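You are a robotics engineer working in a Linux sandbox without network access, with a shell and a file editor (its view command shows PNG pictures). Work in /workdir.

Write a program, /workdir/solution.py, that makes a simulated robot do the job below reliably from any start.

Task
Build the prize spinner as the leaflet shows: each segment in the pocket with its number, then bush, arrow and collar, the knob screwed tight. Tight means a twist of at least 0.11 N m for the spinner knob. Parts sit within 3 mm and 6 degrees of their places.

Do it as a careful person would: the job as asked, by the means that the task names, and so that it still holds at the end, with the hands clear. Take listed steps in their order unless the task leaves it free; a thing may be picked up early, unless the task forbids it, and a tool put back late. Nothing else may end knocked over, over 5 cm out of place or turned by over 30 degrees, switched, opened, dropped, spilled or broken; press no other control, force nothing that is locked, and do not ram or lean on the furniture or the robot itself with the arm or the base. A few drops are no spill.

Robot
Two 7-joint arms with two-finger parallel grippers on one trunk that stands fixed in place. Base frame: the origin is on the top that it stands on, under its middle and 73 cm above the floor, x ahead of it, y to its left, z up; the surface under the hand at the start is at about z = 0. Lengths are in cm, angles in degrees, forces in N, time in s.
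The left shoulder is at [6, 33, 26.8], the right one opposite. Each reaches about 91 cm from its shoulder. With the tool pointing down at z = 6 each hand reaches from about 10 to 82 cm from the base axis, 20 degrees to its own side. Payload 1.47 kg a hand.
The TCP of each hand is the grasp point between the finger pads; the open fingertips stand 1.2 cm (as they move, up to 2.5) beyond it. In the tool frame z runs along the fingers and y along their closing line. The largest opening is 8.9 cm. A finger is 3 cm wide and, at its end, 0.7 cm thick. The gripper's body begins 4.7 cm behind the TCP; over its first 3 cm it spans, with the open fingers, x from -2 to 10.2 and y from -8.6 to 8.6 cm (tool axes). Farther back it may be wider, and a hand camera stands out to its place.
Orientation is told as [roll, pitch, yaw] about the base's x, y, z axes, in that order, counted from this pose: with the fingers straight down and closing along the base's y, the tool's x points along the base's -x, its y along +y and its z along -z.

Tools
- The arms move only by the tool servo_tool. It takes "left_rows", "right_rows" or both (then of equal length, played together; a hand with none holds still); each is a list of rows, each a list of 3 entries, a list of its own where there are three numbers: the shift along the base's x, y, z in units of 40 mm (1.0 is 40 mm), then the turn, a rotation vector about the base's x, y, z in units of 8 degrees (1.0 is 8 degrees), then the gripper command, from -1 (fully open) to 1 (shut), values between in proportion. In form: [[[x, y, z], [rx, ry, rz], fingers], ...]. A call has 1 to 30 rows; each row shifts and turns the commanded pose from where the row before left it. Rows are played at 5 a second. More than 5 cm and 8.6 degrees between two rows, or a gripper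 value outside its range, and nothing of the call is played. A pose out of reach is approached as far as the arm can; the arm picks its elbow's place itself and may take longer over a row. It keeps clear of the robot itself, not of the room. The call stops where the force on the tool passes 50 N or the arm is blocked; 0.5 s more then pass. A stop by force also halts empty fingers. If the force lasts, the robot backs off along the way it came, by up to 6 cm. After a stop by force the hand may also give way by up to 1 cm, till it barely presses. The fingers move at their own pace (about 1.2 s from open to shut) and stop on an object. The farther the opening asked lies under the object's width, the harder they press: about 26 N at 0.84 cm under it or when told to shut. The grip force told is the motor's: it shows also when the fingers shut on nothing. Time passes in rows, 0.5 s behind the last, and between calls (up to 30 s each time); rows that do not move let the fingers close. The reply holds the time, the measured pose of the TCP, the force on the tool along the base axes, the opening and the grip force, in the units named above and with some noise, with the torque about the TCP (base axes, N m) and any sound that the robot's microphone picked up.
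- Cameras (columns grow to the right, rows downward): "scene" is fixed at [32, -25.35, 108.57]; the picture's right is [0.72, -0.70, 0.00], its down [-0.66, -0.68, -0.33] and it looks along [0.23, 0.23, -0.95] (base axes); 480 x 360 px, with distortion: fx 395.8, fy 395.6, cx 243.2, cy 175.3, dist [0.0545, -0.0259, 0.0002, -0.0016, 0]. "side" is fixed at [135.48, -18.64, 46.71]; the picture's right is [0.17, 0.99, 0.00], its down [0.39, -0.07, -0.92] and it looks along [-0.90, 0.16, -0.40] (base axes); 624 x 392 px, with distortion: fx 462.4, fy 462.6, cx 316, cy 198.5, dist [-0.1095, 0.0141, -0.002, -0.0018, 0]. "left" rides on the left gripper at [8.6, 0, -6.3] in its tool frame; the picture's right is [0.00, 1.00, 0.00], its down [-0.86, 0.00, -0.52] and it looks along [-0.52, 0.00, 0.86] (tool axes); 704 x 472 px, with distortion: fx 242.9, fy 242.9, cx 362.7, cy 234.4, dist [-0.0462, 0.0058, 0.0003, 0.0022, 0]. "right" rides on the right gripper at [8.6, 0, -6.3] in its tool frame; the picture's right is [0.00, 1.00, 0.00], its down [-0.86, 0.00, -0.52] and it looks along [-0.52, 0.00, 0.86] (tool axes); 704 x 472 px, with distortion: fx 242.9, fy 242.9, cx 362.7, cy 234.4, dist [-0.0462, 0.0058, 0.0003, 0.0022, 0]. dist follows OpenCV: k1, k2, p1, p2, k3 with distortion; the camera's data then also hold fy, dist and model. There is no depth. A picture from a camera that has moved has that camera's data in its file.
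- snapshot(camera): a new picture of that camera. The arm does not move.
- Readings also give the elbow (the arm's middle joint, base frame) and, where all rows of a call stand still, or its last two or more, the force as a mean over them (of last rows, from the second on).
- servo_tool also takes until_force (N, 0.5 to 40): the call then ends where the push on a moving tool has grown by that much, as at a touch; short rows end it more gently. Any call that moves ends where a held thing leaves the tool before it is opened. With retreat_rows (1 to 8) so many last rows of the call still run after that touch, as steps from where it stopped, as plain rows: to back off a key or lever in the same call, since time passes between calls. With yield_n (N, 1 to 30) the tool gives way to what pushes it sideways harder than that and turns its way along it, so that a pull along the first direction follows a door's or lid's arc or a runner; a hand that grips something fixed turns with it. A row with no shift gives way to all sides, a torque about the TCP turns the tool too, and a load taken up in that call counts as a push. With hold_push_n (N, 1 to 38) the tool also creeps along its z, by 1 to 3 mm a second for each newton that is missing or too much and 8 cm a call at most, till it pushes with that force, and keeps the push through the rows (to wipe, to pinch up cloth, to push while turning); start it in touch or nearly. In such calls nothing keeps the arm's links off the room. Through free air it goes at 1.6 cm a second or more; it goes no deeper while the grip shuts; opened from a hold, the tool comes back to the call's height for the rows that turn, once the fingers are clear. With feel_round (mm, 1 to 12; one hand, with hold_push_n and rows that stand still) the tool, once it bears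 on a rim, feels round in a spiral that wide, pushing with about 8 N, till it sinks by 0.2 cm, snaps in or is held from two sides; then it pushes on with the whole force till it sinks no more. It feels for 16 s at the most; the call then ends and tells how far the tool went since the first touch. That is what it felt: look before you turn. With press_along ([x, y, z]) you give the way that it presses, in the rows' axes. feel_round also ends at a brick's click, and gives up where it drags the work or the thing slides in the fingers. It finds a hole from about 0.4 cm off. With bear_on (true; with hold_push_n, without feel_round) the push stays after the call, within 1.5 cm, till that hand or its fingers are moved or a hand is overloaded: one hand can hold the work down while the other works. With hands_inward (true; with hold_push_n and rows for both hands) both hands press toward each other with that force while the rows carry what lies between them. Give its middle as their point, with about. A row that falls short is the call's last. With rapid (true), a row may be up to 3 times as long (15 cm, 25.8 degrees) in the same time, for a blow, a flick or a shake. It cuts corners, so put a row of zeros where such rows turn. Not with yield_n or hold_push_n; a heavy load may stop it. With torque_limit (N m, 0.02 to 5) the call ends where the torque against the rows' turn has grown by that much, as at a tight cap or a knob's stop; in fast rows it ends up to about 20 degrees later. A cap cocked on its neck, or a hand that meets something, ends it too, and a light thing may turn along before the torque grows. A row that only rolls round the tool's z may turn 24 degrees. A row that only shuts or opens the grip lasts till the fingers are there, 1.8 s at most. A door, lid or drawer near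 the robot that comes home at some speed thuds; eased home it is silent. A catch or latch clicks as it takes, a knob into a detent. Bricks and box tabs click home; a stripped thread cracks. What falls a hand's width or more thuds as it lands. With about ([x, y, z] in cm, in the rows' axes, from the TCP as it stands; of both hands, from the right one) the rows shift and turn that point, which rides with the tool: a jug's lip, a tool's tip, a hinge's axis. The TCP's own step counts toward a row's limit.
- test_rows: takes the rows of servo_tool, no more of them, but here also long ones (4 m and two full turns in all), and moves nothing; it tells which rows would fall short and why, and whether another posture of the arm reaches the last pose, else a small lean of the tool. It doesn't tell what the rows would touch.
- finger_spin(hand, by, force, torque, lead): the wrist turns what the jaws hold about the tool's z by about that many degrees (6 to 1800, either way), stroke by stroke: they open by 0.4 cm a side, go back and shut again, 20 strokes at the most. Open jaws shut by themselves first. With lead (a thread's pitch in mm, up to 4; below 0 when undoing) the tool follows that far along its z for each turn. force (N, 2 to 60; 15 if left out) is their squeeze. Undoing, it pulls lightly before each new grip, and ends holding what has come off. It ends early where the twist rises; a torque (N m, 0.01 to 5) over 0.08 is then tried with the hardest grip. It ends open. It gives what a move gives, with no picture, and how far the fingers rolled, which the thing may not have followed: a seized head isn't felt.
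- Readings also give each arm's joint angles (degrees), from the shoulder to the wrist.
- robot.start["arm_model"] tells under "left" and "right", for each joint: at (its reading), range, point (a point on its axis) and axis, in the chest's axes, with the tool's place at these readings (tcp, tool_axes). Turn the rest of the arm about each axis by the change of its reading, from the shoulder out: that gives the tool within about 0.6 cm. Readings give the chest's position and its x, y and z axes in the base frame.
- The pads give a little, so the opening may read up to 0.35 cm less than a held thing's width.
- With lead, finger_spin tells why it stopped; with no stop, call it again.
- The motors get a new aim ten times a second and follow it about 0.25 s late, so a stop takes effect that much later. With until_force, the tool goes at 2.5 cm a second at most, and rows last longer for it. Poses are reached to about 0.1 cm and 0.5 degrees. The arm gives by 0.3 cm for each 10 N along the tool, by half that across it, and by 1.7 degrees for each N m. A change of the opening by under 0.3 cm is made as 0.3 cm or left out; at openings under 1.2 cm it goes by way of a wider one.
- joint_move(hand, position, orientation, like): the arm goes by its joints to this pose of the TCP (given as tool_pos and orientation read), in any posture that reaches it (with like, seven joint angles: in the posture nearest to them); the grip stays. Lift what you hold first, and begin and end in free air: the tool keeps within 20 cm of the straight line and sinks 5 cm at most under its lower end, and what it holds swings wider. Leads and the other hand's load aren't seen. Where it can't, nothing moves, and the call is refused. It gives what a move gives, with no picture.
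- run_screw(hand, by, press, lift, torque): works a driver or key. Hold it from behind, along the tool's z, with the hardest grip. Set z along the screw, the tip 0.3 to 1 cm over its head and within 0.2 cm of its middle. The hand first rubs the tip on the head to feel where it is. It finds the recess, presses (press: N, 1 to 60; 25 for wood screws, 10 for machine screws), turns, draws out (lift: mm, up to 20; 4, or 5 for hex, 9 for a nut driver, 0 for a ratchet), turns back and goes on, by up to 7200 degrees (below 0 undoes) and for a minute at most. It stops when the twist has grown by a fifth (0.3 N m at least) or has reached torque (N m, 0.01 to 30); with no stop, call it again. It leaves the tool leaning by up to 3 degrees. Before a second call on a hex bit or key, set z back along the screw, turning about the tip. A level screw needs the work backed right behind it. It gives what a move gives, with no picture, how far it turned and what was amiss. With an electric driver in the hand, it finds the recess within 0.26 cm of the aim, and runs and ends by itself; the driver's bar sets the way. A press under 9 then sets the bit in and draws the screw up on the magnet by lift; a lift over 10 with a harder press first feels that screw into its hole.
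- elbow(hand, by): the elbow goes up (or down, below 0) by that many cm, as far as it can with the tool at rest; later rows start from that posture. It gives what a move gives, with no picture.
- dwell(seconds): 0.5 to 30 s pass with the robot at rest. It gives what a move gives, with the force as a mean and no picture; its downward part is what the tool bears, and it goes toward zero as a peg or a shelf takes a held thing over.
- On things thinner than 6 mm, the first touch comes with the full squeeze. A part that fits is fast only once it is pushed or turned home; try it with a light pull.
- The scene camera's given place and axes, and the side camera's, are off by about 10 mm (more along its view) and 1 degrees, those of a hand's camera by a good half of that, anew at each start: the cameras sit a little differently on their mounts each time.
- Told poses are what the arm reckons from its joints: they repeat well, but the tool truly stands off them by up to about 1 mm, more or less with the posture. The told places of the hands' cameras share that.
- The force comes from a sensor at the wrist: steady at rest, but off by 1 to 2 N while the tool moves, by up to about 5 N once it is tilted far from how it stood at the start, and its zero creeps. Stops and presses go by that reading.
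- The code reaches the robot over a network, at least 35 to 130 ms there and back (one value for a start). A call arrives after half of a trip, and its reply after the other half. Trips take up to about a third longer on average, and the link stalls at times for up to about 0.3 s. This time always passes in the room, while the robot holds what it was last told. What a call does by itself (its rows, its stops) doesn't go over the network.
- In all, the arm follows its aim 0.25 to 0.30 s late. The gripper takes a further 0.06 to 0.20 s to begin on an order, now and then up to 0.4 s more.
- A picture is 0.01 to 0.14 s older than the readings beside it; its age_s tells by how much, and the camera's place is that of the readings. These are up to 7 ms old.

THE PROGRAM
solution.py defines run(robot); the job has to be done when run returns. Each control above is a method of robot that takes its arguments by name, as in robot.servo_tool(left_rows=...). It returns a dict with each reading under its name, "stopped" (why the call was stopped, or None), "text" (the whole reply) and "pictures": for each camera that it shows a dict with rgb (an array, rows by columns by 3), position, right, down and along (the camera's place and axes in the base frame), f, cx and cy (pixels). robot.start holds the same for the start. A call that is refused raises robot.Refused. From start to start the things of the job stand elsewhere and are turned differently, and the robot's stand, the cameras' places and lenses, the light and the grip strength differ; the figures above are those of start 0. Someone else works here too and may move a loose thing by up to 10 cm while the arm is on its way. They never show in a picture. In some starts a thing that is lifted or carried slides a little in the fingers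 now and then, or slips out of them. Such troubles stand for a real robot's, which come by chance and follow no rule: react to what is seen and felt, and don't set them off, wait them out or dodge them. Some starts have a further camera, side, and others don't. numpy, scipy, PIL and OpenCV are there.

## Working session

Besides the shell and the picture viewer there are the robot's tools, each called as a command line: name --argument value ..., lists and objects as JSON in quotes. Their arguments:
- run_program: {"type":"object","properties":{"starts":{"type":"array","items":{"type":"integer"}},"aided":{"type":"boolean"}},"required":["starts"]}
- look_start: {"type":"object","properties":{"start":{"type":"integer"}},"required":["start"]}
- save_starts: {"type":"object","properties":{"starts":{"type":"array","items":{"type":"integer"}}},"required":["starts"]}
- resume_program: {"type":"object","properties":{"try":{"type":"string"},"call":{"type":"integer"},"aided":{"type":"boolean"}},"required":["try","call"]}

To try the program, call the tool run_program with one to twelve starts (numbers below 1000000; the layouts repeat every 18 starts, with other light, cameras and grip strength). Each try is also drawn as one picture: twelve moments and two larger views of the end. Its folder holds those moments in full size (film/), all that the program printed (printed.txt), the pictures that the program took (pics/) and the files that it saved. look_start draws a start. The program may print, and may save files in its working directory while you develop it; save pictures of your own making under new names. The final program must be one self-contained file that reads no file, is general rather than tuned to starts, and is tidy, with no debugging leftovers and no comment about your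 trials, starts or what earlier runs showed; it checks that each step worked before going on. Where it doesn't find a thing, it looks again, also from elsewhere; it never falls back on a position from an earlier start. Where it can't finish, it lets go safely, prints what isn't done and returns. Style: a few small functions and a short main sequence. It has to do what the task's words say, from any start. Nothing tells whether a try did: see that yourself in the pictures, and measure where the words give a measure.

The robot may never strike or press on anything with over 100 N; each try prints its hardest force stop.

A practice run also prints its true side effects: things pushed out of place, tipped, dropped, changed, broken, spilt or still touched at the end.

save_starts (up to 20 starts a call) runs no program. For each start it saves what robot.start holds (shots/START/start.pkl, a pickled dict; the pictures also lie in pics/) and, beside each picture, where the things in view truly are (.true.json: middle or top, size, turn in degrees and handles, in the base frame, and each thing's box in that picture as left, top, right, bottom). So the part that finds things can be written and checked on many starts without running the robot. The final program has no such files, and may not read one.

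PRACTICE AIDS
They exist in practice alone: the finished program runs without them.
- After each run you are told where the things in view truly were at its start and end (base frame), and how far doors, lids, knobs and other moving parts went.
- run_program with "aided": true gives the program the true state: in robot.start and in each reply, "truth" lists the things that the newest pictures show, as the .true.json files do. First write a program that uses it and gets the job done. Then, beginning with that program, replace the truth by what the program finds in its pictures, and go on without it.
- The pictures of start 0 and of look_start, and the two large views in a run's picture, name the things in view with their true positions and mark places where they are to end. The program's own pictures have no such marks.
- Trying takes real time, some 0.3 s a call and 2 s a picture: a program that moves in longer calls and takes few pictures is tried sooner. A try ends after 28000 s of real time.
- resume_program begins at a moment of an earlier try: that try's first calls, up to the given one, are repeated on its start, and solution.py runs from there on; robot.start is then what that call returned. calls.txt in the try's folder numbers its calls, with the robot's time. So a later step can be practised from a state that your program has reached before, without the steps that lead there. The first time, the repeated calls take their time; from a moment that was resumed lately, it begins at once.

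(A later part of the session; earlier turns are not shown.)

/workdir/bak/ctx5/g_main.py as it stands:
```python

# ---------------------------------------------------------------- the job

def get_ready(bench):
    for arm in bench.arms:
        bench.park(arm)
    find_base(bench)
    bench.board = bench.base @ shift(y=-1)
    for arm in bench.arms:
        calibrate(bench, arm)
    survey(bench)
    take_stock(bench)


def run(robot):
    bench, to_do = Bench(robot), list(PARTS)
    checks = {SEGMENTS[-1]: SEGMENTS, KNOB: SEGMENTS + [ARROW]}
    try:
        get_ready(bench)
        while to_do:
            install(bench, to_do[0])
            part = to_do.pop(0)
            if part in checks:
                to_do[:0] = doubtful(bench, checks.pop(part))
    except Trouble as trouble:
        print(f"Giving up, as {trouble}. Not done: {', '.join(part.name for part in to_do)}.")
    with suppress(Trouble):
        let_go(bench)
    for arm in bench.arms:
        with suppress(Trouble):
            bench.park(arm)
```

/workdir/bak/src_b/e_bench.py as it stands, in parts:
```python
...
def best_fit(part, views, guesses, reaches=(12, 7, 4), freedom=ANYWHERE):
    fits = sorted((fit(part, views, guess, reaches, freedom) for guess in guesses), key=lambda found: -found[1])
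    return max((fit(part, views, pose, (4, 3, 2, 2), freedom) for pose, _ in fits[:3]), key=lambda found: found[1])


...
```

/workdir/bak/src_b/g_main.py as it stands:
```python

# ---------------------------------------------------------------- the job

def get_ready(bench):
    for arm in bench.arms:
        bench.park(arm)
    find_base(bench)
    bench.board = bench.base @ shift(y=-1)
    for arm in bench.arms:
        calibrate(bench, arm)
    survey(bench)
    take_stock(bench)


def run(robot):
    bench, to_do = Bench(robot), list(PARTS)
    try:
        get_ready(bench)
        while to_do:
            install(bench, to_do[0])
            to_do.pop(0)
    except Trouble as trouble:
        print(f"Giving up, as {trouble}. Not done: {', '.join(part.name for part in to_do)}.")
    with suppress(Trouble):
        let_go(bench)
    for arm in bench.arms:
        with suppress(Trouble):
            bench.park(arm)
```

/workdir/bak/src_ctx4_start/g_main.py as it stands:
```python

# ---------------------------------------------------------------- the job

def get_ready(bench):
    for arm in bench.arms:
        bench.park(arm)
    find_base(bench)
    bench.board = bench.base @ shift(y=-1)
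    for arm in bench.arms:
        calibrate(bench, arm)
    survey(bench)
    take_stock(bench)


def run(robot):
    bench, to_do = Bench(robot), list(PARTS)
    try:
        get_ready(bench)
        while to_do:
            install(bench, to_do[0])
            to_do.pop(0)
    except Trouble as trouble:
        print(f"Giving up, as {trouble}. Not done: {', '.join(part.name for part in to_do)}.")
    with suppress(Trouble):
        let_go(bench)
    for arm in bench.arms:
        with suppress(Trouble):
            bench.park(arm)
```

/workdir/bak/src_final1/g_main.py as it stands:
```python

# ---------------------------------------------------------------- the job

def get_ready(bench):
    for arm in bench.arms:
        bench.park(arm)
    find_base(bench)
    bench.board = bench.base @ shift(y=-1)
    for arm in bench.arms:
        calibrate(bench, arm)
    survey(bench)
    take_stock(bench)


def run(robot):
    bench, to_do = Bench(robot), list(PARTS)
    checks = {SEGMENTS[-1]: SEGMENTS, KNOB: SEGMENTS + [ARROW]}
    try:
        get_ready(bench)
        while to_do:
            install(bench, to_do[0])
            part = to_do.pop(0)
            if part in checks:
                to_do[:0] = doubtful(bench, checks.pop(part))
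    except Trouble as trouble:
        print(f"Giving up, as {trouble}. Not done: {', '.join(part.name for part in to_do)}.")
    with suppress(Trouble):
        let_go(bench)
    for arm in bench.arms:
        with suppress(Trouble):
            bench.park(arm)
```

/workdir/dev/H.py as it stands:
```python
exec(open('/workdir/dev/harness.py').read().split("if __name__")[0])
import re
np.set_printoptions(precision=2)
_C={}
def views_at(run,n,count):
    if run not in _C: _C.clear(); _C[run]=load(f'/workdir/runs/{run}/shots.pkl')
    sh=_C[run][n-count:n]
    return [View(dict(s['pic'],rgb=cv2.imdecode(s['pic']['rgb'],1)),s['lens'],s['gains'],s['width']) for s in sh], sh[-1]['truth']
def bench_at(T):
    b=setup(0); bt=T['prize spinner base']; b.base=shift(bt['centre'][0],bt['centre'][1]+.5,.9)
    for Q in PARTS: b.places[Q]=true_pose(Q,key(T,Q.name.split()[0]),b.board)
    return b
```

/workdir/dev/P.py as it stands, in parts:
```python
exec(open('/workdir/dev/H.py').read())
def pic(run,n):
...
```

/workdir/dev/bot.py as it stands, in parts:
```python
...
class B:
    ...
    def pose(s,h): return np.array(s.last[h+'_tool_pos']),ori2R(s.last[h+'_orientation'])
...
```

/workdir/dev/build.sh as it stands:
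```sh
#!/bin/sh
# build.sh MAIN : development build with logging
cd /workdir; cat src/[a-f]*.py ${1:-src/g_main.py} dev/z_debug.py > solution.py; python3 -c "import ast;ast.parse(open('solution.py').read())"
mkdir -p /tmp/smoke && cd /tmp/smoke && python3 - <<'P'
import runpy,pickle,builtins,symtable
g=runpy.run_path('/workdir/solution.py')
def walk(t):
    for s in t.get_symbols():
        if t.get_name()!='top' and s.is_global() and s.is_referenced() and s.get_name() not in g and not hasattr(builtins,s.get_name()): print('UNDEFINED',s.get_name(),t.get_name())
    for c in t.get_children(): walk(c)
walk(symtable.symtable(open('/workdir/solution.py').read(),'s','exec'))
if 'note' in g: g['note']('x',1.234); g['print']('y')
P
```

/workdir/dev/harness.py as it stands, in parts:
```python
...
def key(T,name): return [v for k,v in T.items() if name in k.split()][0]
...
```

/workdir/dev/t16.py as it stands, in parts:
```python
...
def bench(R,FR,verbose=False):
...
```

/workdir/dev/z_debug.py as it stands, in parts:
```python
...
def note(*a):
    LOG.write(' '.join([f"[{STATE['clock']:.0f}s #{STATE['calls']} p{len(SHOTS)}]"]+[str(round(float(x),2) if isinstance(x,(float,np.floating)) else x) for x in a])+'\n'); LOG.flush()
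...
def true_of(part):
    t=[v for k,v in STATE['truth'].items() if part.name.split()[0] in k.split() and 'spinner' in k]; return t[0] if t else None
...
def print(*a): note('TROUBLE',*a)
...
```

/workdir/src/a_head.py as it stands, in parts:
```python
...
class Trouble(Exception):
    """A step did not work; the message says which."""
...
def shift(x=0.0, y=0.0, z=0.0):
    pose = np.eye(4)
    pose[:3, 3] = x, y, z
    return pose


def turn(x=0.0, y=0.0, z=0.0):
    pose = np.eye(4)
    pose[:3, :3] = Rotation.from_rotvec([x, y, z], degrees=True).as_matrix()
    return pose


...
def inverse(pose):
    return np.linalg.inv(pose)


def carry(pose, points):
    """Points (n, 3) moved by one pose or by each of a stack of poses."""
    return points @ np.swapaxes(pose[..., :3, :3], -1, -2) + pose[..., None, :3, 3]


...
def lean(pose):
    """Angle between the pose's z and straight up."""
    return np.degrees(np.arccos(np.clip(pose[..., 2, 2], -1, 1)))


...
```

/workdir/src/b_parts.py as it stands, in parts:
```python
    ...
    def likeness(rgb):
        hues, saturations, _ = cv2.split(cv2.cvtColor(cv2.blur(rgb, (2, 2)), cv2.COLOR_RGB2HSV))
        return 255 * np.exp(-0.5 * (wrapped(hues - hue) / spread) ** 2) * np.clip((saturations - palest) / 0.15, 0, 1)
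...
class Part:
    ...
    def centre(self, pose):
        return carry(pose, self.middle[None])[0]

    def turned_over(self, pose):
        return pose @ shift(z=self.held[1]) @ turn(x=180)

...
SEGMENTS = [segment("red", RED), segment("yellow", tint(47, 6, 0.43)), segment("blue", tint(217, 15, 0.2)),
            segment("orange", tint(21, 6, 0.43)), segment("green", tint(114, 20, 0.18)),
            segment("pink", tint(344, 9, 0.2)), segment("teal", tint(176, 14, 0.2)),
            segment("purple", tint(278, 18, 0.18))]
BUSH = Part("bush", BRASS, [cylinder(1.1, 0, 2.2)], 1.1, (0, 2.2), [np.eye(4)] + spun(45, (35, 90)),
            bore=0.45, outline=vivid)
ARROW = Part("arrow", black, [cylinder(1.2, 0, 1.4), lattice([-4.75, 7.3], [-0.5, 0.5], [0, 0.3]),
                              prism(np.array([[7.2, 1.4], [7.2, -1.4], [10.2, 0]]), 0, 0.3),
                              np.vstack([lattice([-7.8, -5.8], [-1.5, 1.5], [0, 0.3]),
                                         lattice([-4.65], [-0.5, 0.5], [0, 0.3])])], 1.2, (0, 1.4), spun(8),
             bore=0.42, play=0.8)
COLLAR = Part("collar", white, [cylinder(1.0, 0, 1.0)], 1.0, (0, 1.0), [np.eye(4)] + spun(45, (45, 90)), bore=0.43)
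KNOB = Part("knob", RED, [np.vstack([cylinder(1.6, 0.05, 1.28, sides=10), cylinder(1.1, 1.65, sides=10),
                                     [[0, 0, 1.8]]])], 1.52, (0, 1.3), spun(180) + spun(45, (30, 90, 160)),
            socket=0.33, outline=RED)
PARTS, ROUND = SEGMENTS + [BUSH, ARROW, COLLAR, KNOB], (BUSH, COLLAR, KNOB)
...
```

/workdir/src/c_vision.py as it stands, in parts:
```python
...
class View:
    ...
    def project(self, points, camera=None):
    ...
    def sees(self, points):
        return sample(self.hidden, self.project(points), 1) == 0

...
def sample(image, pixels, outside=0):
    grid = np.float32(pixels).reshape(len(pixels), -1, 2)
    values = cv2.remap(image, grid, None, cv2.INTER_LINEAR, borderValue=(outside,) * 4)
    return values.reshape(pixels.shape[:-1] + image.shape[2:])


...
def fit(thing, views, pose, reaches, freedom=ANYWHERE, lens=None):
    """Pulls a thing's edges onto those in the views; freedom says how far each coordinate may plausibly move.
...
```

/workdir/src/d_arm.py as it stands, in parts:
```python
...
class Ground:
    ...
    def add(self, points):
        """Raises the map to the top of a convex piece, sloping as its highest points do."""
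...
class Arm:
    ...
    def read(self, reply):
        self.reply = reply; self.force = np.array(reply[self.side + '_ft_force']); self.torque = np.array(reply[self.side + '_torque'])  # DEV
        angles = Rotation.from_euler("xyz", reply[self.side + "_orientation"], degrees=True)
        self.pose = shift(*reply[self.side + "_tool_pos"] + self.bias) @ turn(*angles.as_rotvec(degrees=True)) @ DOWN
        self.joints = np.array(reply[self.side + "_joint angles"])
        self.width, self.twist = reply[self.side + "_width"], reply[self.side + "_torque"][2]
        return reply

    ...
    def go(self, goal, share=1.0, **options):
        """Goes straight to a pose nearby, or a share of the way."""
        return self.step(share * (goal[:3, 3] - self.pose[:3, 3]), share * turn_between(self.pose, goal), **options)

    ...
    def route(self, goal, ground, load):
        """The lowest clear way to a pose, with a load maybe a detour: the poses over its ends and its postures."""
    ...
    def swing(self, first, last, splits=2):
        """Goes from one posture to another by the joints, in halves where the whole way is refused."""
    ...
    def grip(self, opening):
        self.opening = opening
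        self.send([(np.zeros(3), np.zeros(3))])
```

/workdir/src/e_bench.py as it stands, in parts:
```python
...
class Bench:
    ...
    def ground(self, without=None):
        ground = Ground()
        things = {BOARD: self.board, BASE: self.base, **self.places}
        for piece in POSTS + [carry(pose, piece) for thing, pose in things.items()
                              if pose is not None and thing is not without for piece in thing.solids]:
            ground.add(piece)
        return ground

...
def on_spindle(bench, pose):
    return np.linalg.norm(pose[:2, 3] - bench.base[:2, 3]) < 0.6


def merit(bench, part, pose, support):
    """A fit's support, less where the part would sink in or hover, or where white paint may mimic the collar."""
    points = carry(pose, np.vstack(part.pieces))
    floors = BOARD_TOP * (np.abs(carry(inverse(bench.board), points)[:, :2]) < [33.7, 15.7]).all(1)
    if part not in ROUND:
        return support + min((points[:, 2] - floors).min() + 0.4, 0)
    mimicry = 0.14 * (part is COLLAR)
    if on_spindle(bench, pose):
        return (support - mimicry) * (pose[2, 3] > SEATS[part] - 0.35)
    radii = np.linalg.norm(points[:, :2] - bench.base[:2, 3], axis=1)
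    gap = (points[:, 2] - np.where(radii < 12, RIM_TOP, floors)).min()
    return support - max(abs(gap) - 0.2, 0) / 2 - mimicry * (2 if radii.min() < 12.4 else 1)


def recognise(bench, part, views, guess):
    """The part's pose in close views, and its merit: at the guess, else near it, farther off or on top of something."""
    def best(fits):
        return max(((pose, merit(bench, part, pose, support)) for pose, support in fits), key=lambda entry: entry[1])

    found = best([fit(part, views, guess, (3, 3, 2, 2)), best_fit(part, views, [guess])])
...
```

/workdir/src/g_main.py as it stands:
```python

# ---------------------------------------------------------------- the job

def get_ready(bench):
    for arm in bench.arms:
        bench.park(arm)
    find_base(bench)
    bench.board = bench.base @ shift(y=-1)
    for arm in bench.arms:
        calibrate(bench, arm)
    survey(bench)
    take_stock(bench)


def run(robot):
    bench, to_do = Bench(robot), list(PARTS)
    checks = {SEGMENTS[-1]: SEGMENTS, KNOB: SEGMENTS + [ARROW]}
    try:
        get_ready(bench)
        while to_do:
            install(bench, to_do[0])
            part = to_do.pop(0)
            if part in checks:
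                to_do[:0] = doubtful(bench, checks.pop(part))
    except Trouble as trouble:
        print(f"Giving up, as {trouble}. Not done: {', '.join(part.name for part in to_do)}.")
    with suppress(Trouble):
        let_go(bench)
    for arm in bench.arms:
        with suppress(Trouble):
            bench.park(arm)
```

```bash
cd /workdir && grep -v "   base\|   miss\|lower\|align" runs/031_start203/log.txt | cut -c1-210 | head -120
```

```text
[630s #5 p1] find_base 0.88 [48.65  4.3   1.57] -0.4
[696s #51 p15] STOCK wrong red segment [48.0, 11.1, 3.4] [ 26.1  -17.27   0.92]
[696s #51 p15] STOCK wrong yellow segment [52.8, 9.1, 3.4] [56.18 13.56  1.44]
[696s #51 p15] STOCK wrong blue segment [54.8, 4.4, 3.4] [60.42  7.18  1.74]
[696s #51 p15] STOCK wrong orange segment [52.7, -0.5, 3.4] [53.91 -6.81  1.05]
[696s #51 p15] STOCK wrong green segment [48.0, -2.4, 3.4] [51.12 -8.11  1.03]
[696s #51 p15] STOCK wrong pink segment [43.3, -0.5, 3.4] [39.54 -4.82  1.13]
[696s #51 p15] STOCK wrong teal segment [41.3, 4.3, 3.4] [35.21  7.17  1.26]
[696s #51 p15] STOCK wrong purple segment [43.2, 9.2, 3.4] [39.23 13.26  1.29]
[696s #51 p15] STOCK wrong bush [48.0, 4.4, 4.0] [27.99 25.52  0.68]
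[696s #51 p15] STOCK wrong arrow [49.2, 4.4, 5.8] [48.5  -9.06  0.42]
[696s #51 p15] STOCK wrong collar [47.9, 4.4, 7.0] [51.19 16.52  0.91]
[707s #56 p17] recognise red segment 0.7 [44.11  0.1   1.93] 1.07
[715s #61 p19] recognise red segment 0.89 [43.47 -0.37  2.44] 0.6
[715s #61 p19] plan red segment left True tilt 0 [-0.    0.    3.33] [47.9  10.98  2.3 ] 0.01
[724s #67 p20] pre 0.79 [-0.06  0.14  0.01]
[728s #71 p21] picked 1.4 0.93 [ 0.08 -0.06  3.35] [-0.   -0.    3.33] [ 0.11 -0.02  0.64] TRUE ([6.4, -10.4, 2.4], 0)
[735s #76 p22] TROUBLE the red segment is not to be seen over its place; trying again
[759s #89 p23] find_base 0.9 [52.14  2.19  1.01] -7.23
[768s #94 p25] recognise red segment 0.78 [25.24  4.86  0.86] 0.9
[768s #94 p25] plan red segment left True tilt 0 [-0.   -0.    3.33] [52.96  8.69  2.3 ] 0.0
[776s #100 p26] pre 0.92 [-0.15  0.06  0.  ]
[780s #104 p27] picked 1.4 0.92 [-0.17 -0.02  3.33] [-0.    0.    3.33] [-1.08  1.15 -1.03] TRUE ([25.7, -11.2, 0.7], 0)
[783s #106 p27] STOP joint_move stopped (left hand): the held thing left the tool; the commanded pose is now the measured one
[783s #106 p27] MISSED [52.99  8.44  7.53] -62.25 [25.13  4.97  7.32] [ 52.6  -7.6   3.1 154.6   1.   33.1  39.4] stopped (left hand): the held thing left the tool; the commanded pose is now the measured one
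[783s #106 p27] TROUBLE the red segment slipped out of the fingers; trying again
[794s #113 p28] find_base 0.91 [52.14  2.19  1.02] -7.22
[803s #118 p30] recognise red segment 0.94 [26.16  3.77  0.79] 1.5
[803s #118 p30] plan red segment left True tilt 0 [-0.   -0.    3.33] [52.97  8.69  2.3 ] 0.0
[811s #124 p31] pre 0.91 [-0.11  0.05  0.01]
[815s #128 p32] picked 1.4 0.93 [-0.22 -0.03  3.43] [-0.    0.    3.33] [-1.14  0.9  -0.74] TRUE ([20.6, -17.8, 0.9], 0)
[842s #153 p41] STOP servo_tool stopped in row 3 (left hand): the force on the tool passed its limit at 50 N (the readings are from after the stop); the commanded pose is now the measured one
[855s #166 p46] STOP servo_tool stopped in row 2 (left hand): the force on the tool passed its limit at 56 N (the readings are from after the stop); the commanded pose is now the measured one
[861s #171 p47] TROUBLE the red segment does not go into its place; trying again
[883s #183 p48] find_base 0.92 [52.18  2.14  1.01] -7.35
[897s #191 p50] recognise red segment 0.95 [71.26  8.58  0.8 ] 0.48
[897s #191 p50] plan red segment left True tilt 0 [-0.   -0.    3.33] [53.02  8.63  2.3 ] 0.0
[901s #194 p51] pre 0.91 [ 0.11 -0.08  0.  ]
[906s #198 p52] picked 1.4 0.93 [-0.19 -0.03  3.45] [-0.    0.    3.33] [-0.64  1.05 -0.6 ] TRUE ([-11.4, 14.4, 1.1], 0)
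[911s #203 p53] TROUBLE the red segment is not to be seen over its place; trying again
[934s #215 p54] find_base 0.87 [49.62 -0.55  1.02] -3.0
[948s #223 p56] recognise red segment 0.91 [71.22  8.18  0.79] 0.63
[948s #223 p56] plan red segment left True tilt 0 [-0.   -0.    3.33] [49.96  6.    2.3 ] 0.0
[953s #227 p57] pre 0.84 [ 0.03  0.01 -0.01]
[957s #231 p58] picked 1.4 0.95 [-0.11 -0.02  3.37] [-0.    0.    3.33] [-0.56  0.99 -1.33] TRUE ([-21.3, 2.8, 1.0], 0)
[1003s #274 p73] TROUBLE the red segment does not go into its place; trying again
[1024s #287 p74] find_base 0.9 [49.57 -0.54  1.03] -2.91
[1031s #292 p76] recognise red segment 0.68 [68.53 -2.    0.85] 0.15
[1031s #292 p76] plan red segment right True tilt 0 [ 0.   -0.    3.33] [49.9  6.   2.3] 0.0
[1035s #295 p77] pre 0.95 [ 0.05 -0.05  0.  ]
[1039s #299 p78] picked 1.4 0.84 [-0.09  0.02  3.29] [-0.   -0.    3.33] [-0.17  0.59  0.37] TRUE ([-7.3, -19.2, 0.8], 0)
[1065s #321 p85] recognise red segment 0.53 [49.94  5.91  2.41] 0.67
[1065s #321 p85] seated red segment [-0.03 -0.    0.  ] [ 0.   -0.    0.27]
[1073s #328 p87] recognise yellow segment 0.74 [54.59  3.89  2.23] 1.69
[1081s #336 p89] recognise yellow segment 0.82 [54.62  3.82  2.33] 2.91
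[1081s #336 p89] seated yellow segment [ 0.14 -0.06  0.  ] [ 0.    0.   -0.23]
[1086s #341 p91] recognise blue segment 0.83 [56.27 -0.89  2.2 ] 2.26
[1092s #347 p93] recognise blue segment 0.72 [56.27 -0.86  2.36] 1.96
[1092s #347 p93] seated blue segment [0.13 0.06 0.  ] [0.   0.   0.26]
[1098s #353 p95] recognise orange segment 0.83 [54.01 -5.47  2.38] 0.76
[1098s #353 p95] seated orange segment [0.03 0.01 0.  ] [-0.   -0.   -0.16]
[1104s #357 p97] recognise green segment 0.82 [49.23 -7.19  2.29] 0.37
[1104s #357 p97] seated green segment [ 0.06 -0.01  0.  ] [ 0.   -0.   -0.13]
[1110s #362 p99] recognise pink segment 0.0 [39.54 -4.82  1.13] 0.19
[1117s #367 p101] recognise pink segment 0.0 [44.74 -4.95  2.3 ] 0.0
[1153s #393 p107] recognise pink segment 0.89 [49.23  5.77  4.67] 22.67
[1161s #399 p109] recognise pink segment 0.95 [49.24  5.77  4.71] 22.66
[1161s #399 p109] plan pink segment left True tilt 0 [-0.   -0.    3.33] [44.74 -4.95  2.3 ] 0.0
[1166s #403 p110] pre 0.95 [ 0.02 -0.    0.  ]
[1170s #407 p111] picked 1.4 0.95 [-0.   -0.04  3.36] [-0.    0.    3.33] [ 0.13 -0.   -1.36] TRUE ([0.0, -0.2, 2.3], 22)
[1185s #421 p116] STOP servo_tool stopped in row 2 (left hand): the force on the tool passed its limit at 56 N (the readings are from after the stop); the commanded pose is now the measured one
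[1191s #425 p117] TROUBLE the base is not where it was; trying again
[1212s #437 p118] find_base 0.88 [49.54 -0.51  1.  ] -2.92
[1220s #442 p120] recognise pink segment 0.87 [25.5   2.27  0.89] 0.71
[1220s #442 p120] plan pink segment left True tilt 0 [-0.   -0.    3.33] [44.68 -4.9   2.3 ] 0.0
[1228s #448 p121] pre 0.97 [-0.25  0.07  0.  ]
[1232s #452 p122] picked 1.4 0.98 [-0.05 -0.02  3.28] [-0.    0.    3.33] [-0.13  0.43 -0.23] TRUE ([-0.1, -0.2, 2.2], 0)
[1238s #456 p123] TROUBLE the pink segment is not to be seen over its place; trying again
[1262s #469 p124] find_base 0.87 [54.95 -2.85  1.02] 27.48
[1276s #477 p126] recognise pink segment 0.9 [66.34  8.75  0.85] 0.77
[1276s #477 p126] plan pink segment left True tilt 0 [ 0.   -0.    3.33] [52.98 -9.1   2.3 ] 0.0
[1282s #481 p127] pre 0.92 [0.08 0.02 0.02]
[1286s #485 p128] picked 1.4 0.95 [-0.08  0.01  3.4 ] [-0.   -0.    3.33] [-0.48  0.02  0.23] TRUE ([0.1, -0.0, 2.3], 0)
[1311s #504 p133] recognise pink segment 0.81 [52.8  -9.05  2.32] 1.34
[1311s #504 p133] seated pink segment [ 0.09 -0.05  0.  ] [-0.    0.   -0.02]
[1317s #509 p135] recognise teal segment 0.0 [35.21  7.17  1.26] 0.48
[1322s #514 p137] recognise teal segment 0.89 [48.97 -5.77  2.35] 0.69
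[1322s #514 p137] seated teal segment [ 0.06 -0.03  0.  ] [-0.   -0.   -0.15]
[1330s #521 p139] recognise purple segment 0.0 [39.23 13.26  1.29] 0.61
[1336s #527 p141] recognise purple segment 0.8 [48.55 -0.78  2.42] 0.75
[1336s #527 p141] seated purple segment [ 0.07 -0.01  0.  ] [ 0.   -0.   -0.09]
[1342s #532 p143] overall purple segment 0.85
[1342s #532 p143] seated purple segment [ 0.03 -0.01  0.  ] [-0.   -0.    0.23]
[1342s #532 p143] overall teal segment 0.85
[1342s #532 p143] seated teal segment [ 0.08 -0.06 -0.  ] [ 0.   -0.   -0.12]
[1342s #532 p143] overall pink segment 0.76
[1342s #532 p143] seated pink segment [ 0.05 -0.07 -0.  ] [0.   0.   0.11]
[1342s #532 p143] overall green segment 0.72
[1342s #532 p143] seated green segment [0.13 0.07 0.  ] [ 0.   -0.    0.18]
[1342s #532 p143] overall orange segment 0.87
[1342s #532 p143] seated orange segment [0.01 0.02 0.  ] [-0.    0.    0.55]
[1342s #532 p143] overall blue segment 0.94
[1342s #532 p143] seated blue segment [ 0.04  0.11 -0.  ] [-0.    0.    0.23]
[1342s #532 p143] overall yellow segment 0.85
[1342s #532 p143] seated yellow segment [ 0.06  0.07 -0.  ] [-0.    0.   -0.06]
[1342s #532 p143] overall red segment 0.78
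[1342s #532 p143] seated red segment [ 0.   -0.04  0.  ] [0.   0.   0.07]
[1352s #539 p146] recognise bush 0.11 [28.44 25.78 -0.09] 9.7
[1368s #549 p149] recognise bush 0.6 [54.99 -2.86  2.77] 1.46
[1368s #549 p149] seated bush [ 0.01  0.03 -0.15] [  0.46   1.16 -13.27]
[1377s #556 p152] recognise arrow 0.77 [55.   -2.98  5.11] 0.34
[1386s #563 p155] recognise arrow 0.82 [54.98 -2.94  5.07] 0.67
[1386s #563 p155] seated arrow [-0.05 -0.02 -0.06] [ 0.16 -0.98 81.42]
[1420s #587 p158] recognise arrow 0.77 [55.01 -2.89  5.09] 0.73
[1420s #587 p158] seated arrow [ 0.01 -0.01 -0.04] [ 0.39 -0.    0.72]
[1436s #598 p161] recognise collar -0.14 [51.19 16.52  0.91] 0.51
[1447s #606 p164] recognise collar 0.79 [54.83 -2.68  6.43] 0.82
[1447s #606 p164] seated collar [ 0.02  0.02 -0.08] [  0.29   0.71 -28.81]
[1459s #615 p167] recognise knob 0.81 [ 23.15 -18.16   1.74] 173.5
[1459s #615 p167] plan knob right False tilt 140 [ 1.46  0.47 -1.18] [38.63 -7.66  2.48] 90.0
```

View /workdir/runs/031_start203/film.png

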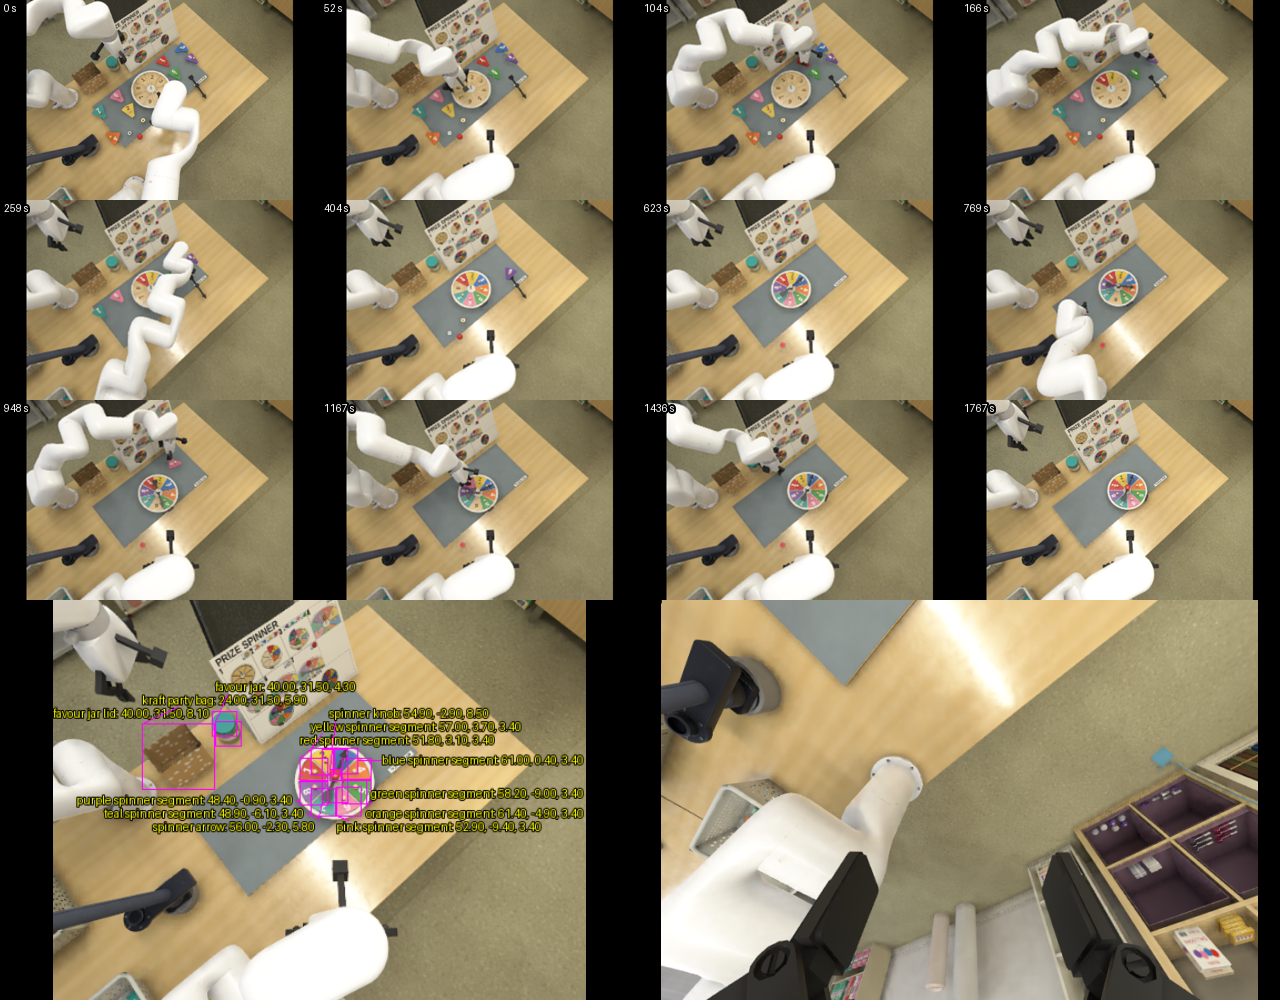

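```bash
cd /workdir; grep -v "   base\|   miss\|align" runs/031_start203/log.txt | cut -c1-210 | awk '/#615/{f=1} f' | head -50
```

```text
[1459s #615 p167] recognise knob 0.81 [ 23.15 -18.16   1.74] 173.5
[1459s #615 p167] plan knob right False tilt 140 [ 1.46  0.47 -1.18] [38.63 -7.66  2.48] 90.0
[1467s #619 p168] pre 0.57 [-0.39  0.2   0.01]
[1471s #623 p169] picked 3.05 0.88 [-0.27  0.07  1.8 ] [-0.42 -0.    1.89] [-0.16  0.25 -0.36] TRUE ([0.3, 0.0, 2.4], 180)
[1481s #628 p169] lower -0.06 [0.8 0.  0. ] [ 0.02  0.05 -0.02] False
[1482s #629 p169] lower -0.22 [0.6 0.1 0.7] [0.   0.03 0.  ] True
[1497s #640 p172] recognise knob 0.77 [38.16 -7.52  2.44] 88.99
[1497s #640 p172] plan knob right False tilt 70 [1.67 0.54 1.93] [39.18  2.42  1.38] 20.0
[1502s #644 p173] pre 0.71 [ 0.02  0.06 -0.01]
[1506s #648 p174] picked 3.2 0.6 [-1.31 -0.04  2.43] [-1.21  0.    2.31] [0.65 0.36 1.69] TRUE ([-0.4, 0.1, 2.1], 90)
[1515s #653 p174] lower 0.02 [0.8 0.1 0.1] [ 0.01  0.06 -0.01] False
[1517s #654 p174] lower -0.14 [0.5 0.2 0.8] [0.   0.04 0.  ] True
[1531s #665 p177] recognise knob 0.88 [39.    2.43  0.77] 6.1
[1531s #665 p177] plan knob right True tilt 0 [-0.   -0.    2.74] [54.82 -2.71  7.45] 0.0
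[1535s #668 p178] pre 0.88 [ 0.03 -0.01 -0.01]
[1539s #672 p179] picked 3.2 0.78 [-0.07  0.03  2.72] [-0.   -0.    2.74] [-0.29 -0.12  0.2 ] TRUE ([-0.2, -0.2, 1.8], 0)
[1555s #687 p184] lower 0.67 [0.4 0.3 0. ] [-0.02  0.09  0.02] True
[1556s #688 p184] lower 0.67 [0.5 0.3 0.4] [-0.01  0.07  0.02] True
[1577s #689 p184] screw fingers rolled: 360.0; strokes: 3 [55.01 -3.   10.78] [ 47.   28.7 -18.3 100.1  11.6  53.2  92.4] ([54.9, -2.9, 9.0], -85.0, 0) ([55.1, -3.3, 4.7], 28.0, 0) ([56.0, -2.3, 5.8], 28.0, 0)
[1588s #698 p187] recognise knob 0.81 [55.   -2.93  7.89] 3.93
[1588s #698 p187] seated knob [-0.03 -0.06  0.35] [   5.4     0.1  -165.26]
[1663s #705 p188] screw fingers rolled: 1080.0; strokes: 7 [55.09 -2.95 10.39] [ 43.8  29.2 -14.2  99.3   8.   53.6  95.2] ([54.9, -2.9, 8.7], -83.0, 0) ([55.1, -3.3, 4.7], 28.0, 0) ([56.0, -2.3, 5.8], 28.0, 0)
[1674s #714 p191] recognise knob 0.82 [54.96 -2.95  7.57] 2.08
[1674s #714 p191] seated knob [-0.05 -0.04  0.03] [   2.15    2.22 -165.04]
[1735s #721 p192] STOP finger_spin the twist at the wrist rose to the torque asked for
[1735s #721 p192] screw fingers rolled: 682.0; strokes: 6; stopped: the twist at the wrist rose to the torque asked for [55.05 -2.98 10.09] [ 32.7  28.1  -1.3 100.6   0.5  51.6  26.7] ([54.9, -2.9, 8.5], -68.0,
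[1740s #725 p192] NIP 0.06 0.0 [-1.2 -1.1  2.7] ([54.9, -2.9, 8.5], -70.0, 0) ([55.1, -3.3, 4.7], 28.0, 0)
[1741s #726 p192] NIP 0.07 0.0 [-0.8 -1.1  3. ] ([54.9, -2.9, 8.5], -72.0, 0) ([55.1, -3.3, 4.7], 28.0, 0)
[1743s #727 p192] NIP 0.08 0.0 [-1.2 -1.3  3. ] ([54.9, -2.9, 8.5], -73.0, 0) ([55.1, -3.3, 4.7], 28.0, 0)
[1744s #728 p192] NIP 0.14 0.0 [-1.  -1.2  2.7] ([54.9, -2.9, 8.5], -75.0, 0) ([55.1, -3.3, 4.7], 28.0, 0)
[1745s #729 p192] NIP 0.13 0.0 [-1.3 -1.3  2.8] ([54.9, -2.9, 8.5], -77.0, 0) ([55.1, -3.3, 4.7], 28.0, 0)
[1746s #730 p192] NIP 0.16 0.0 [-1.2 -1.2  2.9] ([54.9, -2.9, 8.5], -79.0, 0) ([55.1, -3.3, 4.7], 28.0, 0)
[1757s #740 p195] recognise knob 0.82 [54.98 -2.93  7.4 ] 1.14
[1757s #740 p195] seated knob [-0.04 -0.03 -0.13] [   0.67    1.72 -160.49]
[1762s #744 p197] overall arrow 0.84
[1762s #744 p197] seated arrow [-0.01 -0.02 -0.04] [0.92 0.11 0.73]
[1762s #744 p197] overall purple segment 0.86
[1762s #744 p197] seated purple segment [ 0.04  0.06 -0.  ] [ 0.   -0.   -0.04]
[1762s #744 p197] overall teal segment 0.93
[1762s #744 p197] seated teal segment [0.01 0.12 0.  ] [ 0.   -0.    0.08]
[1762s #744 p197] overall pink segment 0.88
[1762s #744 p197] seated pink segment [ 0.14 -0.06  0.  ] [-0.    0.    0.26]
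[1762s #744 p197] overall green segment 0.8
[1762s #744 p197] seated green segment [ 0.17 -0.07  0.  ] [0.   0.   0.23]
[1762s #744 p197] overall orange segment 0.87
[1762s #744 p197] seated orange segment [ 0.07 -0.08  0.  ] [ 0.    0.   -0.31]
[1762s #744 p197] overall blue segment 0.93
[1762s #744 p197] seated blue segment [0.08 0.   0.  ] [ 0.   -0.    0.31]
[1762s #744 p197] overall yellow segment 0.74
[1762s #744 p197] seated yellow segment [ 0.08  0.07 -0.  ] [-0.  -0.   0.4]
```

```bash
cd /workdir && cat > dev/k3.py <<'E'
exec(open('/workdir/dev/H.py').read())
from multiprocessing import Pool
def paints(views,P,pose):
    face=carry(pose,P.pieces[0][P.pieces[0][:,2]>0]*[0.75,0.75,1])
    return np.array([np.mean([sample(v.likeness(o.colour),v.project(face))*v.sees(face) for v in views]) for o in SEGMENTS])
def job(f):
    run=f.split('/')[3]; out=[]
    for l in open(f):
        m=re.search(r'p(\d+)\] recognise (\w+) segment ([\d.-]+) \[([^\]]*)\]',l)
        if not m or float(m[3])<0.5: continue
        try: V,T=views_at(run,int(m[1]),2)
        except Exception: break
        P=[p for p in SEGMENTS if p.name.startswith(m[2])][0]; t=key(T,m[2]); xyz=np.array(m[4].split(),float)
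        if np.linalg.norm(xyz[:2]-t['centre'][:2])>1.5: continue
        g=shift(*xyz)@turn(z=t['yaw']+90); p,s=fit(P,V,g,(7,4,3,2))
        sh=paints(V,P,p); i=SEGMENTS.index(P); o=np.where(np.arange(8)==i,-1,sh)
        out.append((m[2],run,int(m[1]),sh[i],SEGMENTS[o.argmax()].name.split()[0],o.max()))
    return out
fs=[f for f in sorted(glob.glob('/workdir/runs/0[12][0-9]_*/log.txt')) if int(f.split('/')[3][:3])>=19]
res=sum(Pool(4).map(job,fs),[])
for P in SEGMENTS:
    r=sorted([x for x in res if x[0]==P.name.split()[0]],key=lambda x:-x[5]/x[3])
    print(P.name,len(r),'own median %.0f min %.0f'%(np.median([x[3] for x in r]),min(x[3] for x in r)),[(x[1][4:],x[2],round(x[3]),x[4],round(x[5])) for x in r[:3]])
V,T=views_at('031_start203',19,2); P=SEGMENTS[0]; p,s=fit(P,V,shift(43.47,-.37,2.3)@turn(z=225),(7,4,3,2)); print(s,paints(V,P,p))
E
nproc; timeout 550 python3 dev/k3.py
```

```text
2
red segment 54 own median 209 min 207 [('start49', 23, 210, 'pink', 26), ('start49', 17, 208, 'pink', 25), ('start70', 17, 208, 'pink', 24)]
yellow segment 53 own median 205 min 162 [('start89', 27, 162, 'green', 2), ('start89', 37, 170, 'green', 2), ('start64', 26, 183, 'green', 1)]
blue segment 58 own median 207 min 177 [('start77', 36, 208, 'teal', 4), ('start62', 35, 221, 'teal', 4), ('start62', 41, 216, 'teal', 4)]
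orange segment 62 own median 210 min 115 [('start105', 49, 198, 'red', 46), ('start49', 49, 197, 'red', 41), ('start61', 57, 202, 'red', 41)]
green segment 60 own median 223 min 195 [('start68', 76, 222, 'teal', 0), ('start64', 66, 223, 'teal', 0), ('start100', 61, 222, 'teal', 0)]
pink segment 54 own median 216 min 99 [('start77', 64, 206, 'red', 35), ('start97', 62, 225, 'red', 36), ('start90', 61, 217, 'red', 34)]
teal segment 67 own median 219 min 192 [('start84', 71, 230, 'blue', 11), ('start102', 85, 244, 'blue', 9), ('start68', 95, 211, 'blue', 7)]
purple segment 70 own median 196 min 172 [('start59', 84, 201, 'blue', 0), ('start37', 104, 201, 'blue', 0), ('start102', 102, 188, 'blue', 0)]
0.8893344490404373 [ 13.96   0.     0.     0.     0.   215.64   0.     0.32]
```

```bash
cd /workdir && python3 - <<'E'
p='src/e_bench.py'; s=open(p).read()
old='''def merit(bench, part, pose, support):
    """A fit's support, less where the part would sink in or hover, or where white paint may mimic the collar."""
'''
assert old in s
s=s.replace(old,'''def paint(views, pose):
    """The segment whose paint is most like what shows on the face of one at this pose."""
    face = carry(pose, SEGMENTS[0].pieces[0] * [0.75, 0.75, 1])
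    return max(SEGMENTS, key=lambda part: sum(sample(view.likeness(part.colour), view.project(face)).sum()
                                              for view in views))


def merit(bench, part, views, pose, support):
    """A fit's support, less where the part would sink in or hover, or where another thing may mimic it."""
    if part in SEGMENTS and paint(views, pose) is not part:
        return 0
''')
old='''        return max(((pose, merit(bench, part, pose, support)) for pose, support in fits), key=lambda entry: entry[1])
'''
assert old in s
s=s.replace(old,'''        return max(((entry[0], merit(bench, part, views, *entry)) for entry in fits), key=lambda entry: entry[1])
''')
open(p,'w').write(s)
E
sed -n '/^def paint/,/^def mask_stack/p' src/e_bench.py
cat > dev/k4.py <<'E'
exec(open('/workdir/dev/H.py').read())
from multiprocessing import Pool
def job(f):
    run=f.split('/')[3]; out=[]
    for l in open(f):
        m=re.search(r'p(\d+)\] recognise (\w+)( segment)? ([\d.-]+) \[([^\]]*)\] ([\d.]+)',l)
        if not m or float(m[4])<0.5 or not (m[3] or m[2]=='knob'): continue
        try: V,T=views_at(run,int(m[1]),2 if m[3] else 3)
        except Exception: break
        P=[p for p in PARTS if p.name.startswith(m[2])][0]; t=key(T,m[2]); xyz=np.array(m[5].split(),float)
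        if np.linalg.norm(xyz[:2]-t['centre'][:2])>1.5: continue
        if m[3]:
            p,s=fit(P,V,shift(*xyz)@turn(z=t['yaw']+90),(7,4,3,2))
            if paint(V,p) is not P: out.append(('PAINT',run,m[1],m[2]))
        else:
            b=bench_at(T); p,w=recognise(b,P,V,shift(*xyz)); q,s=best_fit(P,V,[P.turned_over(p)])
            out.append((round(w-merit(b,P,V,q,s),2),run,m[1],round(w,2),round(lean(p)),t['tilt']))
    return out
fs=[f for f in sorted(glob.glob('/workdir/runs/0[12][0-9]_*/log.txt')) if int(f.split('/')[3][:3])>=19]
res=sum(Pool(2).map(job,fs),[])
print([r for r in res if r[0]=='PAINT']); k=sorted(r for r in res if r[0]!='PAINT'); print(len(k),k[:6],[r for r in k if abs(r[4]-r[5])>15])
E
timeout 570 python3 dev/k4.py
```

```text
def paint(views, pose):
    """The segment whose paint is most like what shows on the face of one at this pose."""
    face = carry(pose, SEGMENTS[0].pieces[0] * [0.75, 0.75, 1])
    return max(SEGMENTS, key=lambda part: sum(sample(view.likeness(part.colour), view.project(face)).sum()
                                              for view in views))


def merit(bench, part, views, pose, support):
    """A fit's support, less where the part would sink in or hover, or where another thing may mimic it."""
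    if part in SEGMENTS and paint(views, pose) is not part:
        return 0
    points = carry(pose, np.vstack(part.pieces))
    floors = BOARD_TOP * (np.abs(carry(inverse(bench.board), points)[:, :2]) < [33.7, 15.7]).all(1)
    if part not in ROUND:
        return support + min((points[:, 2] - floors).min() + 0.4, 0)
    mimicry = 0.14 * (part is COLLAR)
    if on_spindle(bench, pose):
        return (support - mimicry) * (pose[2, 3] > SEATS[part] - 0.35)
    radii = np.linalg.norm(points[:, :2] - bench.base[:2, 3], axis=1)
    gap = (points[:, 2] - np.where(radii < 12, RIM_TOP, floors)).min()
    return support - max(abs(gap) - 0.2, 0) / 2 - mimicry * (2 if radii.min() < 12.4 else 1)


def recognise(bench, part, views, guess):
    """The part's pose in close views, and its merit: at the guess, else near it, farther off or on top of something."""
    def best(fits):
        return max(((entry[0], merit(bench, part, views, *entry)) for entry in fits), key=lambda entry: entry[1])

    found = best([fit(part, views, guess, (3, 3, 2, 2)), best_fit(part, views, [guess])])
    for span, count, raised, enough in (3, 1, False, 0.75), (16, 3, False, 0.6), (12, 3, True, 0.6):
        if found[1] < enough:
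            others = spots(bench, part, views, part.centre(guess), (span + part.reach,) * 2, count, raised)
            found = max([found] + [best([best_fit(part, views, spot)]) for spot in others], key=lambda entry: entry[1])
    if part.socket:
        flipped = best([best_fit(part, views, [part.turned_over(found[0])])])
        found = max(found, flipped, key=lambda entry: entry[1] - 0.05 * entry[0][2, 2])
    note('recognise', part.name, found[1], found[0][:3, 3], lean(found[0]))
    return levelled(part, views, top_up(bench, part, found[0])), found[1]


def mask_stack(bench, views, part, pose):
[]
93 [(np.float64(0.17), '024_start90', '150', np.float64(0.69), 2, 0), (np.float64(0.19), '019_start49', '144', np.float64(0.8), 1, 0), (np.float64(0.19), '022_start63', '166', np.float64(0.73), 2, 0), (np.float64(0.19), '024_start90', '154', np.float64(0.71), 2, 0), (np.float64(0.19), '027_start104', '153', np.float64(0.71), 2, 0), (np.float64(0.19), '027_start105', '167', np.float64(0.78), 2, 0)] []
```

```bash
cd /workdir && python3 - <<'E'
p='src/e_bench.py'; s=open(p).read()
s=s.replace("""    if part.socket:
        flipped""","""    if part.socket and not on_spindle(bench, found[0]):
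        flipped""").replace("entry[1] - 0.05 * entry[0][2, 2]","entry[1] - 0.04 * entry[0][2, 2]")
open(p,'w').write(s)
E
dev/final.sh && cp solution.py bak/final2.py && timeout 500 python3 dev/harness.py 1 4 5 7 12 | cut -c1-330
```

```text
unused start between
unused move between
unused spin between
unused outline prism
unused view edges
unused pose edges
unused view edges
unused pose edges
unused step spun
unused thing fit
unused at misses
unused extra misses
unused picture candidates
unused fingers send
unused without ground
unused target views_of
unused offsets views_of
unused aim views_of
unused way views_of
unused ring calibrate
unused away survey
unused twists sight
1351 lines; []
1 red:l0/3 yel:l0/4 blu:l10/5 ora:l0/6 gre:l0/5 pin:l0/5 tea:r40/15 pur:l30/10 bus:l80(w-10 l30)/21>r0/5 arr:r0/4 col:r0/11 kno:r50(w16 l0)/15>r0/4 4s
4 red:l0/3 yel:l0/4 blu:l10/6 ora:l-10/7 gre:l0/5 pin:l0/5 tea:l-20/10 pur:l20/7 bus:l0/8 arr:r10/7 col:l0/14 kno:r-30(w-4 l10)/14>r0/4 3s
5 red:l0/3 yel:l0/4 blu:l20/10 ora:r-20/15 gre:l0/5 pin:l0/5 tea:l-10/7 pur:l50(w35 l0)/10>l0/5 bus:r0/5 arr:r0/5 col:r0/5 kno:r20(w1 l0)/8>r0/4 4s
7 red:l0/3 yel:l0/4 blu:l10/5 ora:l0/6 gre:l0/5 pin:l0/5 tea:l-20/11 pur:l30/8 bus:r-40(w50 l20)/18>r0/5 arr:r0/4 col:r0/4 kno:l0/13 3s
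12 red:l0/3 yel:l0/4 blu:l10/5 ora:l0/6 gre:l0/5 pin:l0/5 tea:l40/14 pur:l20/7 bus:r0/5 arr:r0/5 col:r0/4 kno:r0/5 3s
```

```bash
cd /workdir && grep -H -B2 -A1 "left the tool" runs/0[12]*/log.txt | grep -v "   base\|MISSED\|^--" | cut -c6-190 | sed 's/; the commanded.*//' | head -50; cat dev/sum.sh
```

```text
019_start37/log.txt-[250s #198 p57] pre 0.96 [-0.02 -0.01 -0.  ]
019_start37/log.txt-[254s #202 p58] picked 1.4 0.96 [-0.07  0.01  3.39] [-0.    0.    3.33] [-0.86  0.26 -0.54] TRUE ([-0.1, -0.1, 2.3], 0)
019_start37/log.txt:[259s #204 p58] STOP joint_move stopped (right hand): the held thing left the tool
019_start37/log.txt-[259s #204 p58] TROUBLE the right hand did not get to its place; trying again
021_start61/log.txt-[501s #363 p104] pre 0.79 [ 0.01 -0.01 -0.01]
021_start61/log.txt-[506s #367 p105] picked 2.2 0.7 [0.05 0.04 2.77] [-0.    0.    2.81] [ 0.08  0.15 -0.08] TRUE ([0.0, -0.0, 1.7], 0)
021_start61/log.txt:[509s #369 p105] STOP joint_move stopped (left hand): the held thing left the tool
021_start61/log.txt-[509s #369 p105] TROUBLE the left hand did not get to its place; trying again
022_start62/log.txt-[396s #292 p85] pre 0.93 [-0.02 -0.   -0.01]
022_start62/log.txt-[400s #296 p86] picked 1.35 0.96 [-1.96  0.08  3.4 ] [-1.8  0.   3.3] [-0.13  0.37 -0.04] TRUE ([-1.4, 0.1, 2.4], 0)
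022_start62/log.txt:[403s #298 p86] STOP joint_move stopped (left hand): the held thing left the tool
022_start62/log.txt-[403s #298 p86] TROUBLE the left hand did not get to its place; trying again
022_start68/log.txt-[100s #65 p18] pre 0.96 [-0.04 -0.01  0.01]
022_start68/log.txt-[104s #69 p19] picked 1.41 0.98 [-0.04  0.01  3.27] [-0.    0.    3.33] [-0.17  0.51  0.01] TRUE ([-0.1, -0.1, 2.2], 0)
022_start68/log.txt:[105s #70 p19] STOP servo_tool stopped in row 2 (left hand): the held thing left the tool
022_start68/log.txt-[105s #70 p19] TROUBLE the left hand did not get to its place; trying again
022_start68/log.txt-[305s #229 p62] pre 0.96 [0.07 0.01 0.01]
022_start68/log.txt-[309s #233 p63] picked 1.41 0.94 [0.04 0.02 3.39] [-0.   -0.    3.33] [0.05 0.6  0.09] TRUE ([0.1, -0.0, 2.3], 0)
022_start68/log.txt:[311s #234 p63] STOP servo_tool stopped in row 5 (left hand): the held thing left the tool
022_start68/log.txt-[311s #234 p63] TROUBLE the left hand did not get to its place; trying again
027_start102/log.txt-[212s #164 p47] pre 0.93 [-0.02  0.06 -0.01]
027_start102/log.txt-[216s #168 p48] picked 1.36 0.96 [-0.07  0.02  3.37] [-0.    0.    3.33] [0.96 0.26 0.28] TRUE ([0.1, 0.1, 2.2], 0)
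027_start102/log.txt:[218s #170 p48] STOP joint_move stopped (right hand): the held thing left the tool
027_start102/log.txt-[218s #170 p48] TROUBLE the orange segment slipped out of the fingers; trying again
027_start102/log.txt-[475s #375 p108] pre 0.75 [-0.    0.03 -0.01]
027_start102/log.txt-[479s #379 p109] picked 2.2 0.69 [-0.01  0.01  2.8 ] [-0.   -0.    2.81] [-0.31 -0.19  0.84] TRUE ([-0.0, 0.1, 1.7], 0)
027_start102/log.txt:[481s #380 p109] STOP servo_tool stopped in row 2 (right hand): the held thing left the tool
027_start102/log.txt-[481s #380 p109] TROUBLE the bush slipped out of the fingers; trying again
#!/bin/sh
# sum.sh RUN : the notable lines of each log
for d in /workdir/runs/$1_start*; do echo "== $(basename $d) $(tail -1 $d/log.txt | cut -c1-22)"; grep -h "TROUBLE\|SPLIT\|STOP\|SOUND\|MISSED\|STOCK\|Error\|Trouble:\|plan.*False\|FEEL\|NIP" $d/log.txt | grep -v "STOP finger" | cut -c1-${2:-150} | head -${3:-14}; done
```

```bash
cd /workdir && cat > dev/inject.py <<'E'

_bear=bear; DROPPED=set(); RNG={}
def bear(bench, arm, pose):
    part=arm.part
    if not RNG:
        RNG['r']=np.random.default_rng(int(abs(bench.arms[0].lens[:3,3]).sum()*1e5)); RNG['parts']=[SEGMENTS[k] for k in RNG['r'].choice(8,2,replace=False)]+[BUSH,ARROW,COLLAR,KNOB]
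    if part.name not in DROPPED and part in RNG['parts']:
        DROPPED.add(part.name); load=[carry(arm.hold, piece) for piece in part.solids]
        up, over, postures = arm.route(pose@inverse(arm.hold), bench.ground(without=part), load)
        arm.go(up); f=RNG['r'].uniform(0.1,1)
        arm.swing(arm.joints, postures[0]+(postures[1]-postures[0])*f)
        arm.grip(arm.width+0.7); arm.grip(0); bench.places[part]=arm.pose@arm.hold
        note('INJECT',part.name,f,bench.places[part][:3,3])
        raise Trouble('injected')
    _bear(bench,arm,pose)
_plan=way_for
def way_for(bench,part):
    t=true_of(part)
    if part.name in DROPPED: note('LIES',part.name,t['centre'],t['tilt'],'seen',part.centre(bench.places[part]),lean(bench.places[part]))
    return _plan(bench,part)
E
cat src/g_main.py dev/inject.py > /tmp/main_inject.py && dev/build.sh /tmp/main_inject.py && echo ok
```

```text
ok
```

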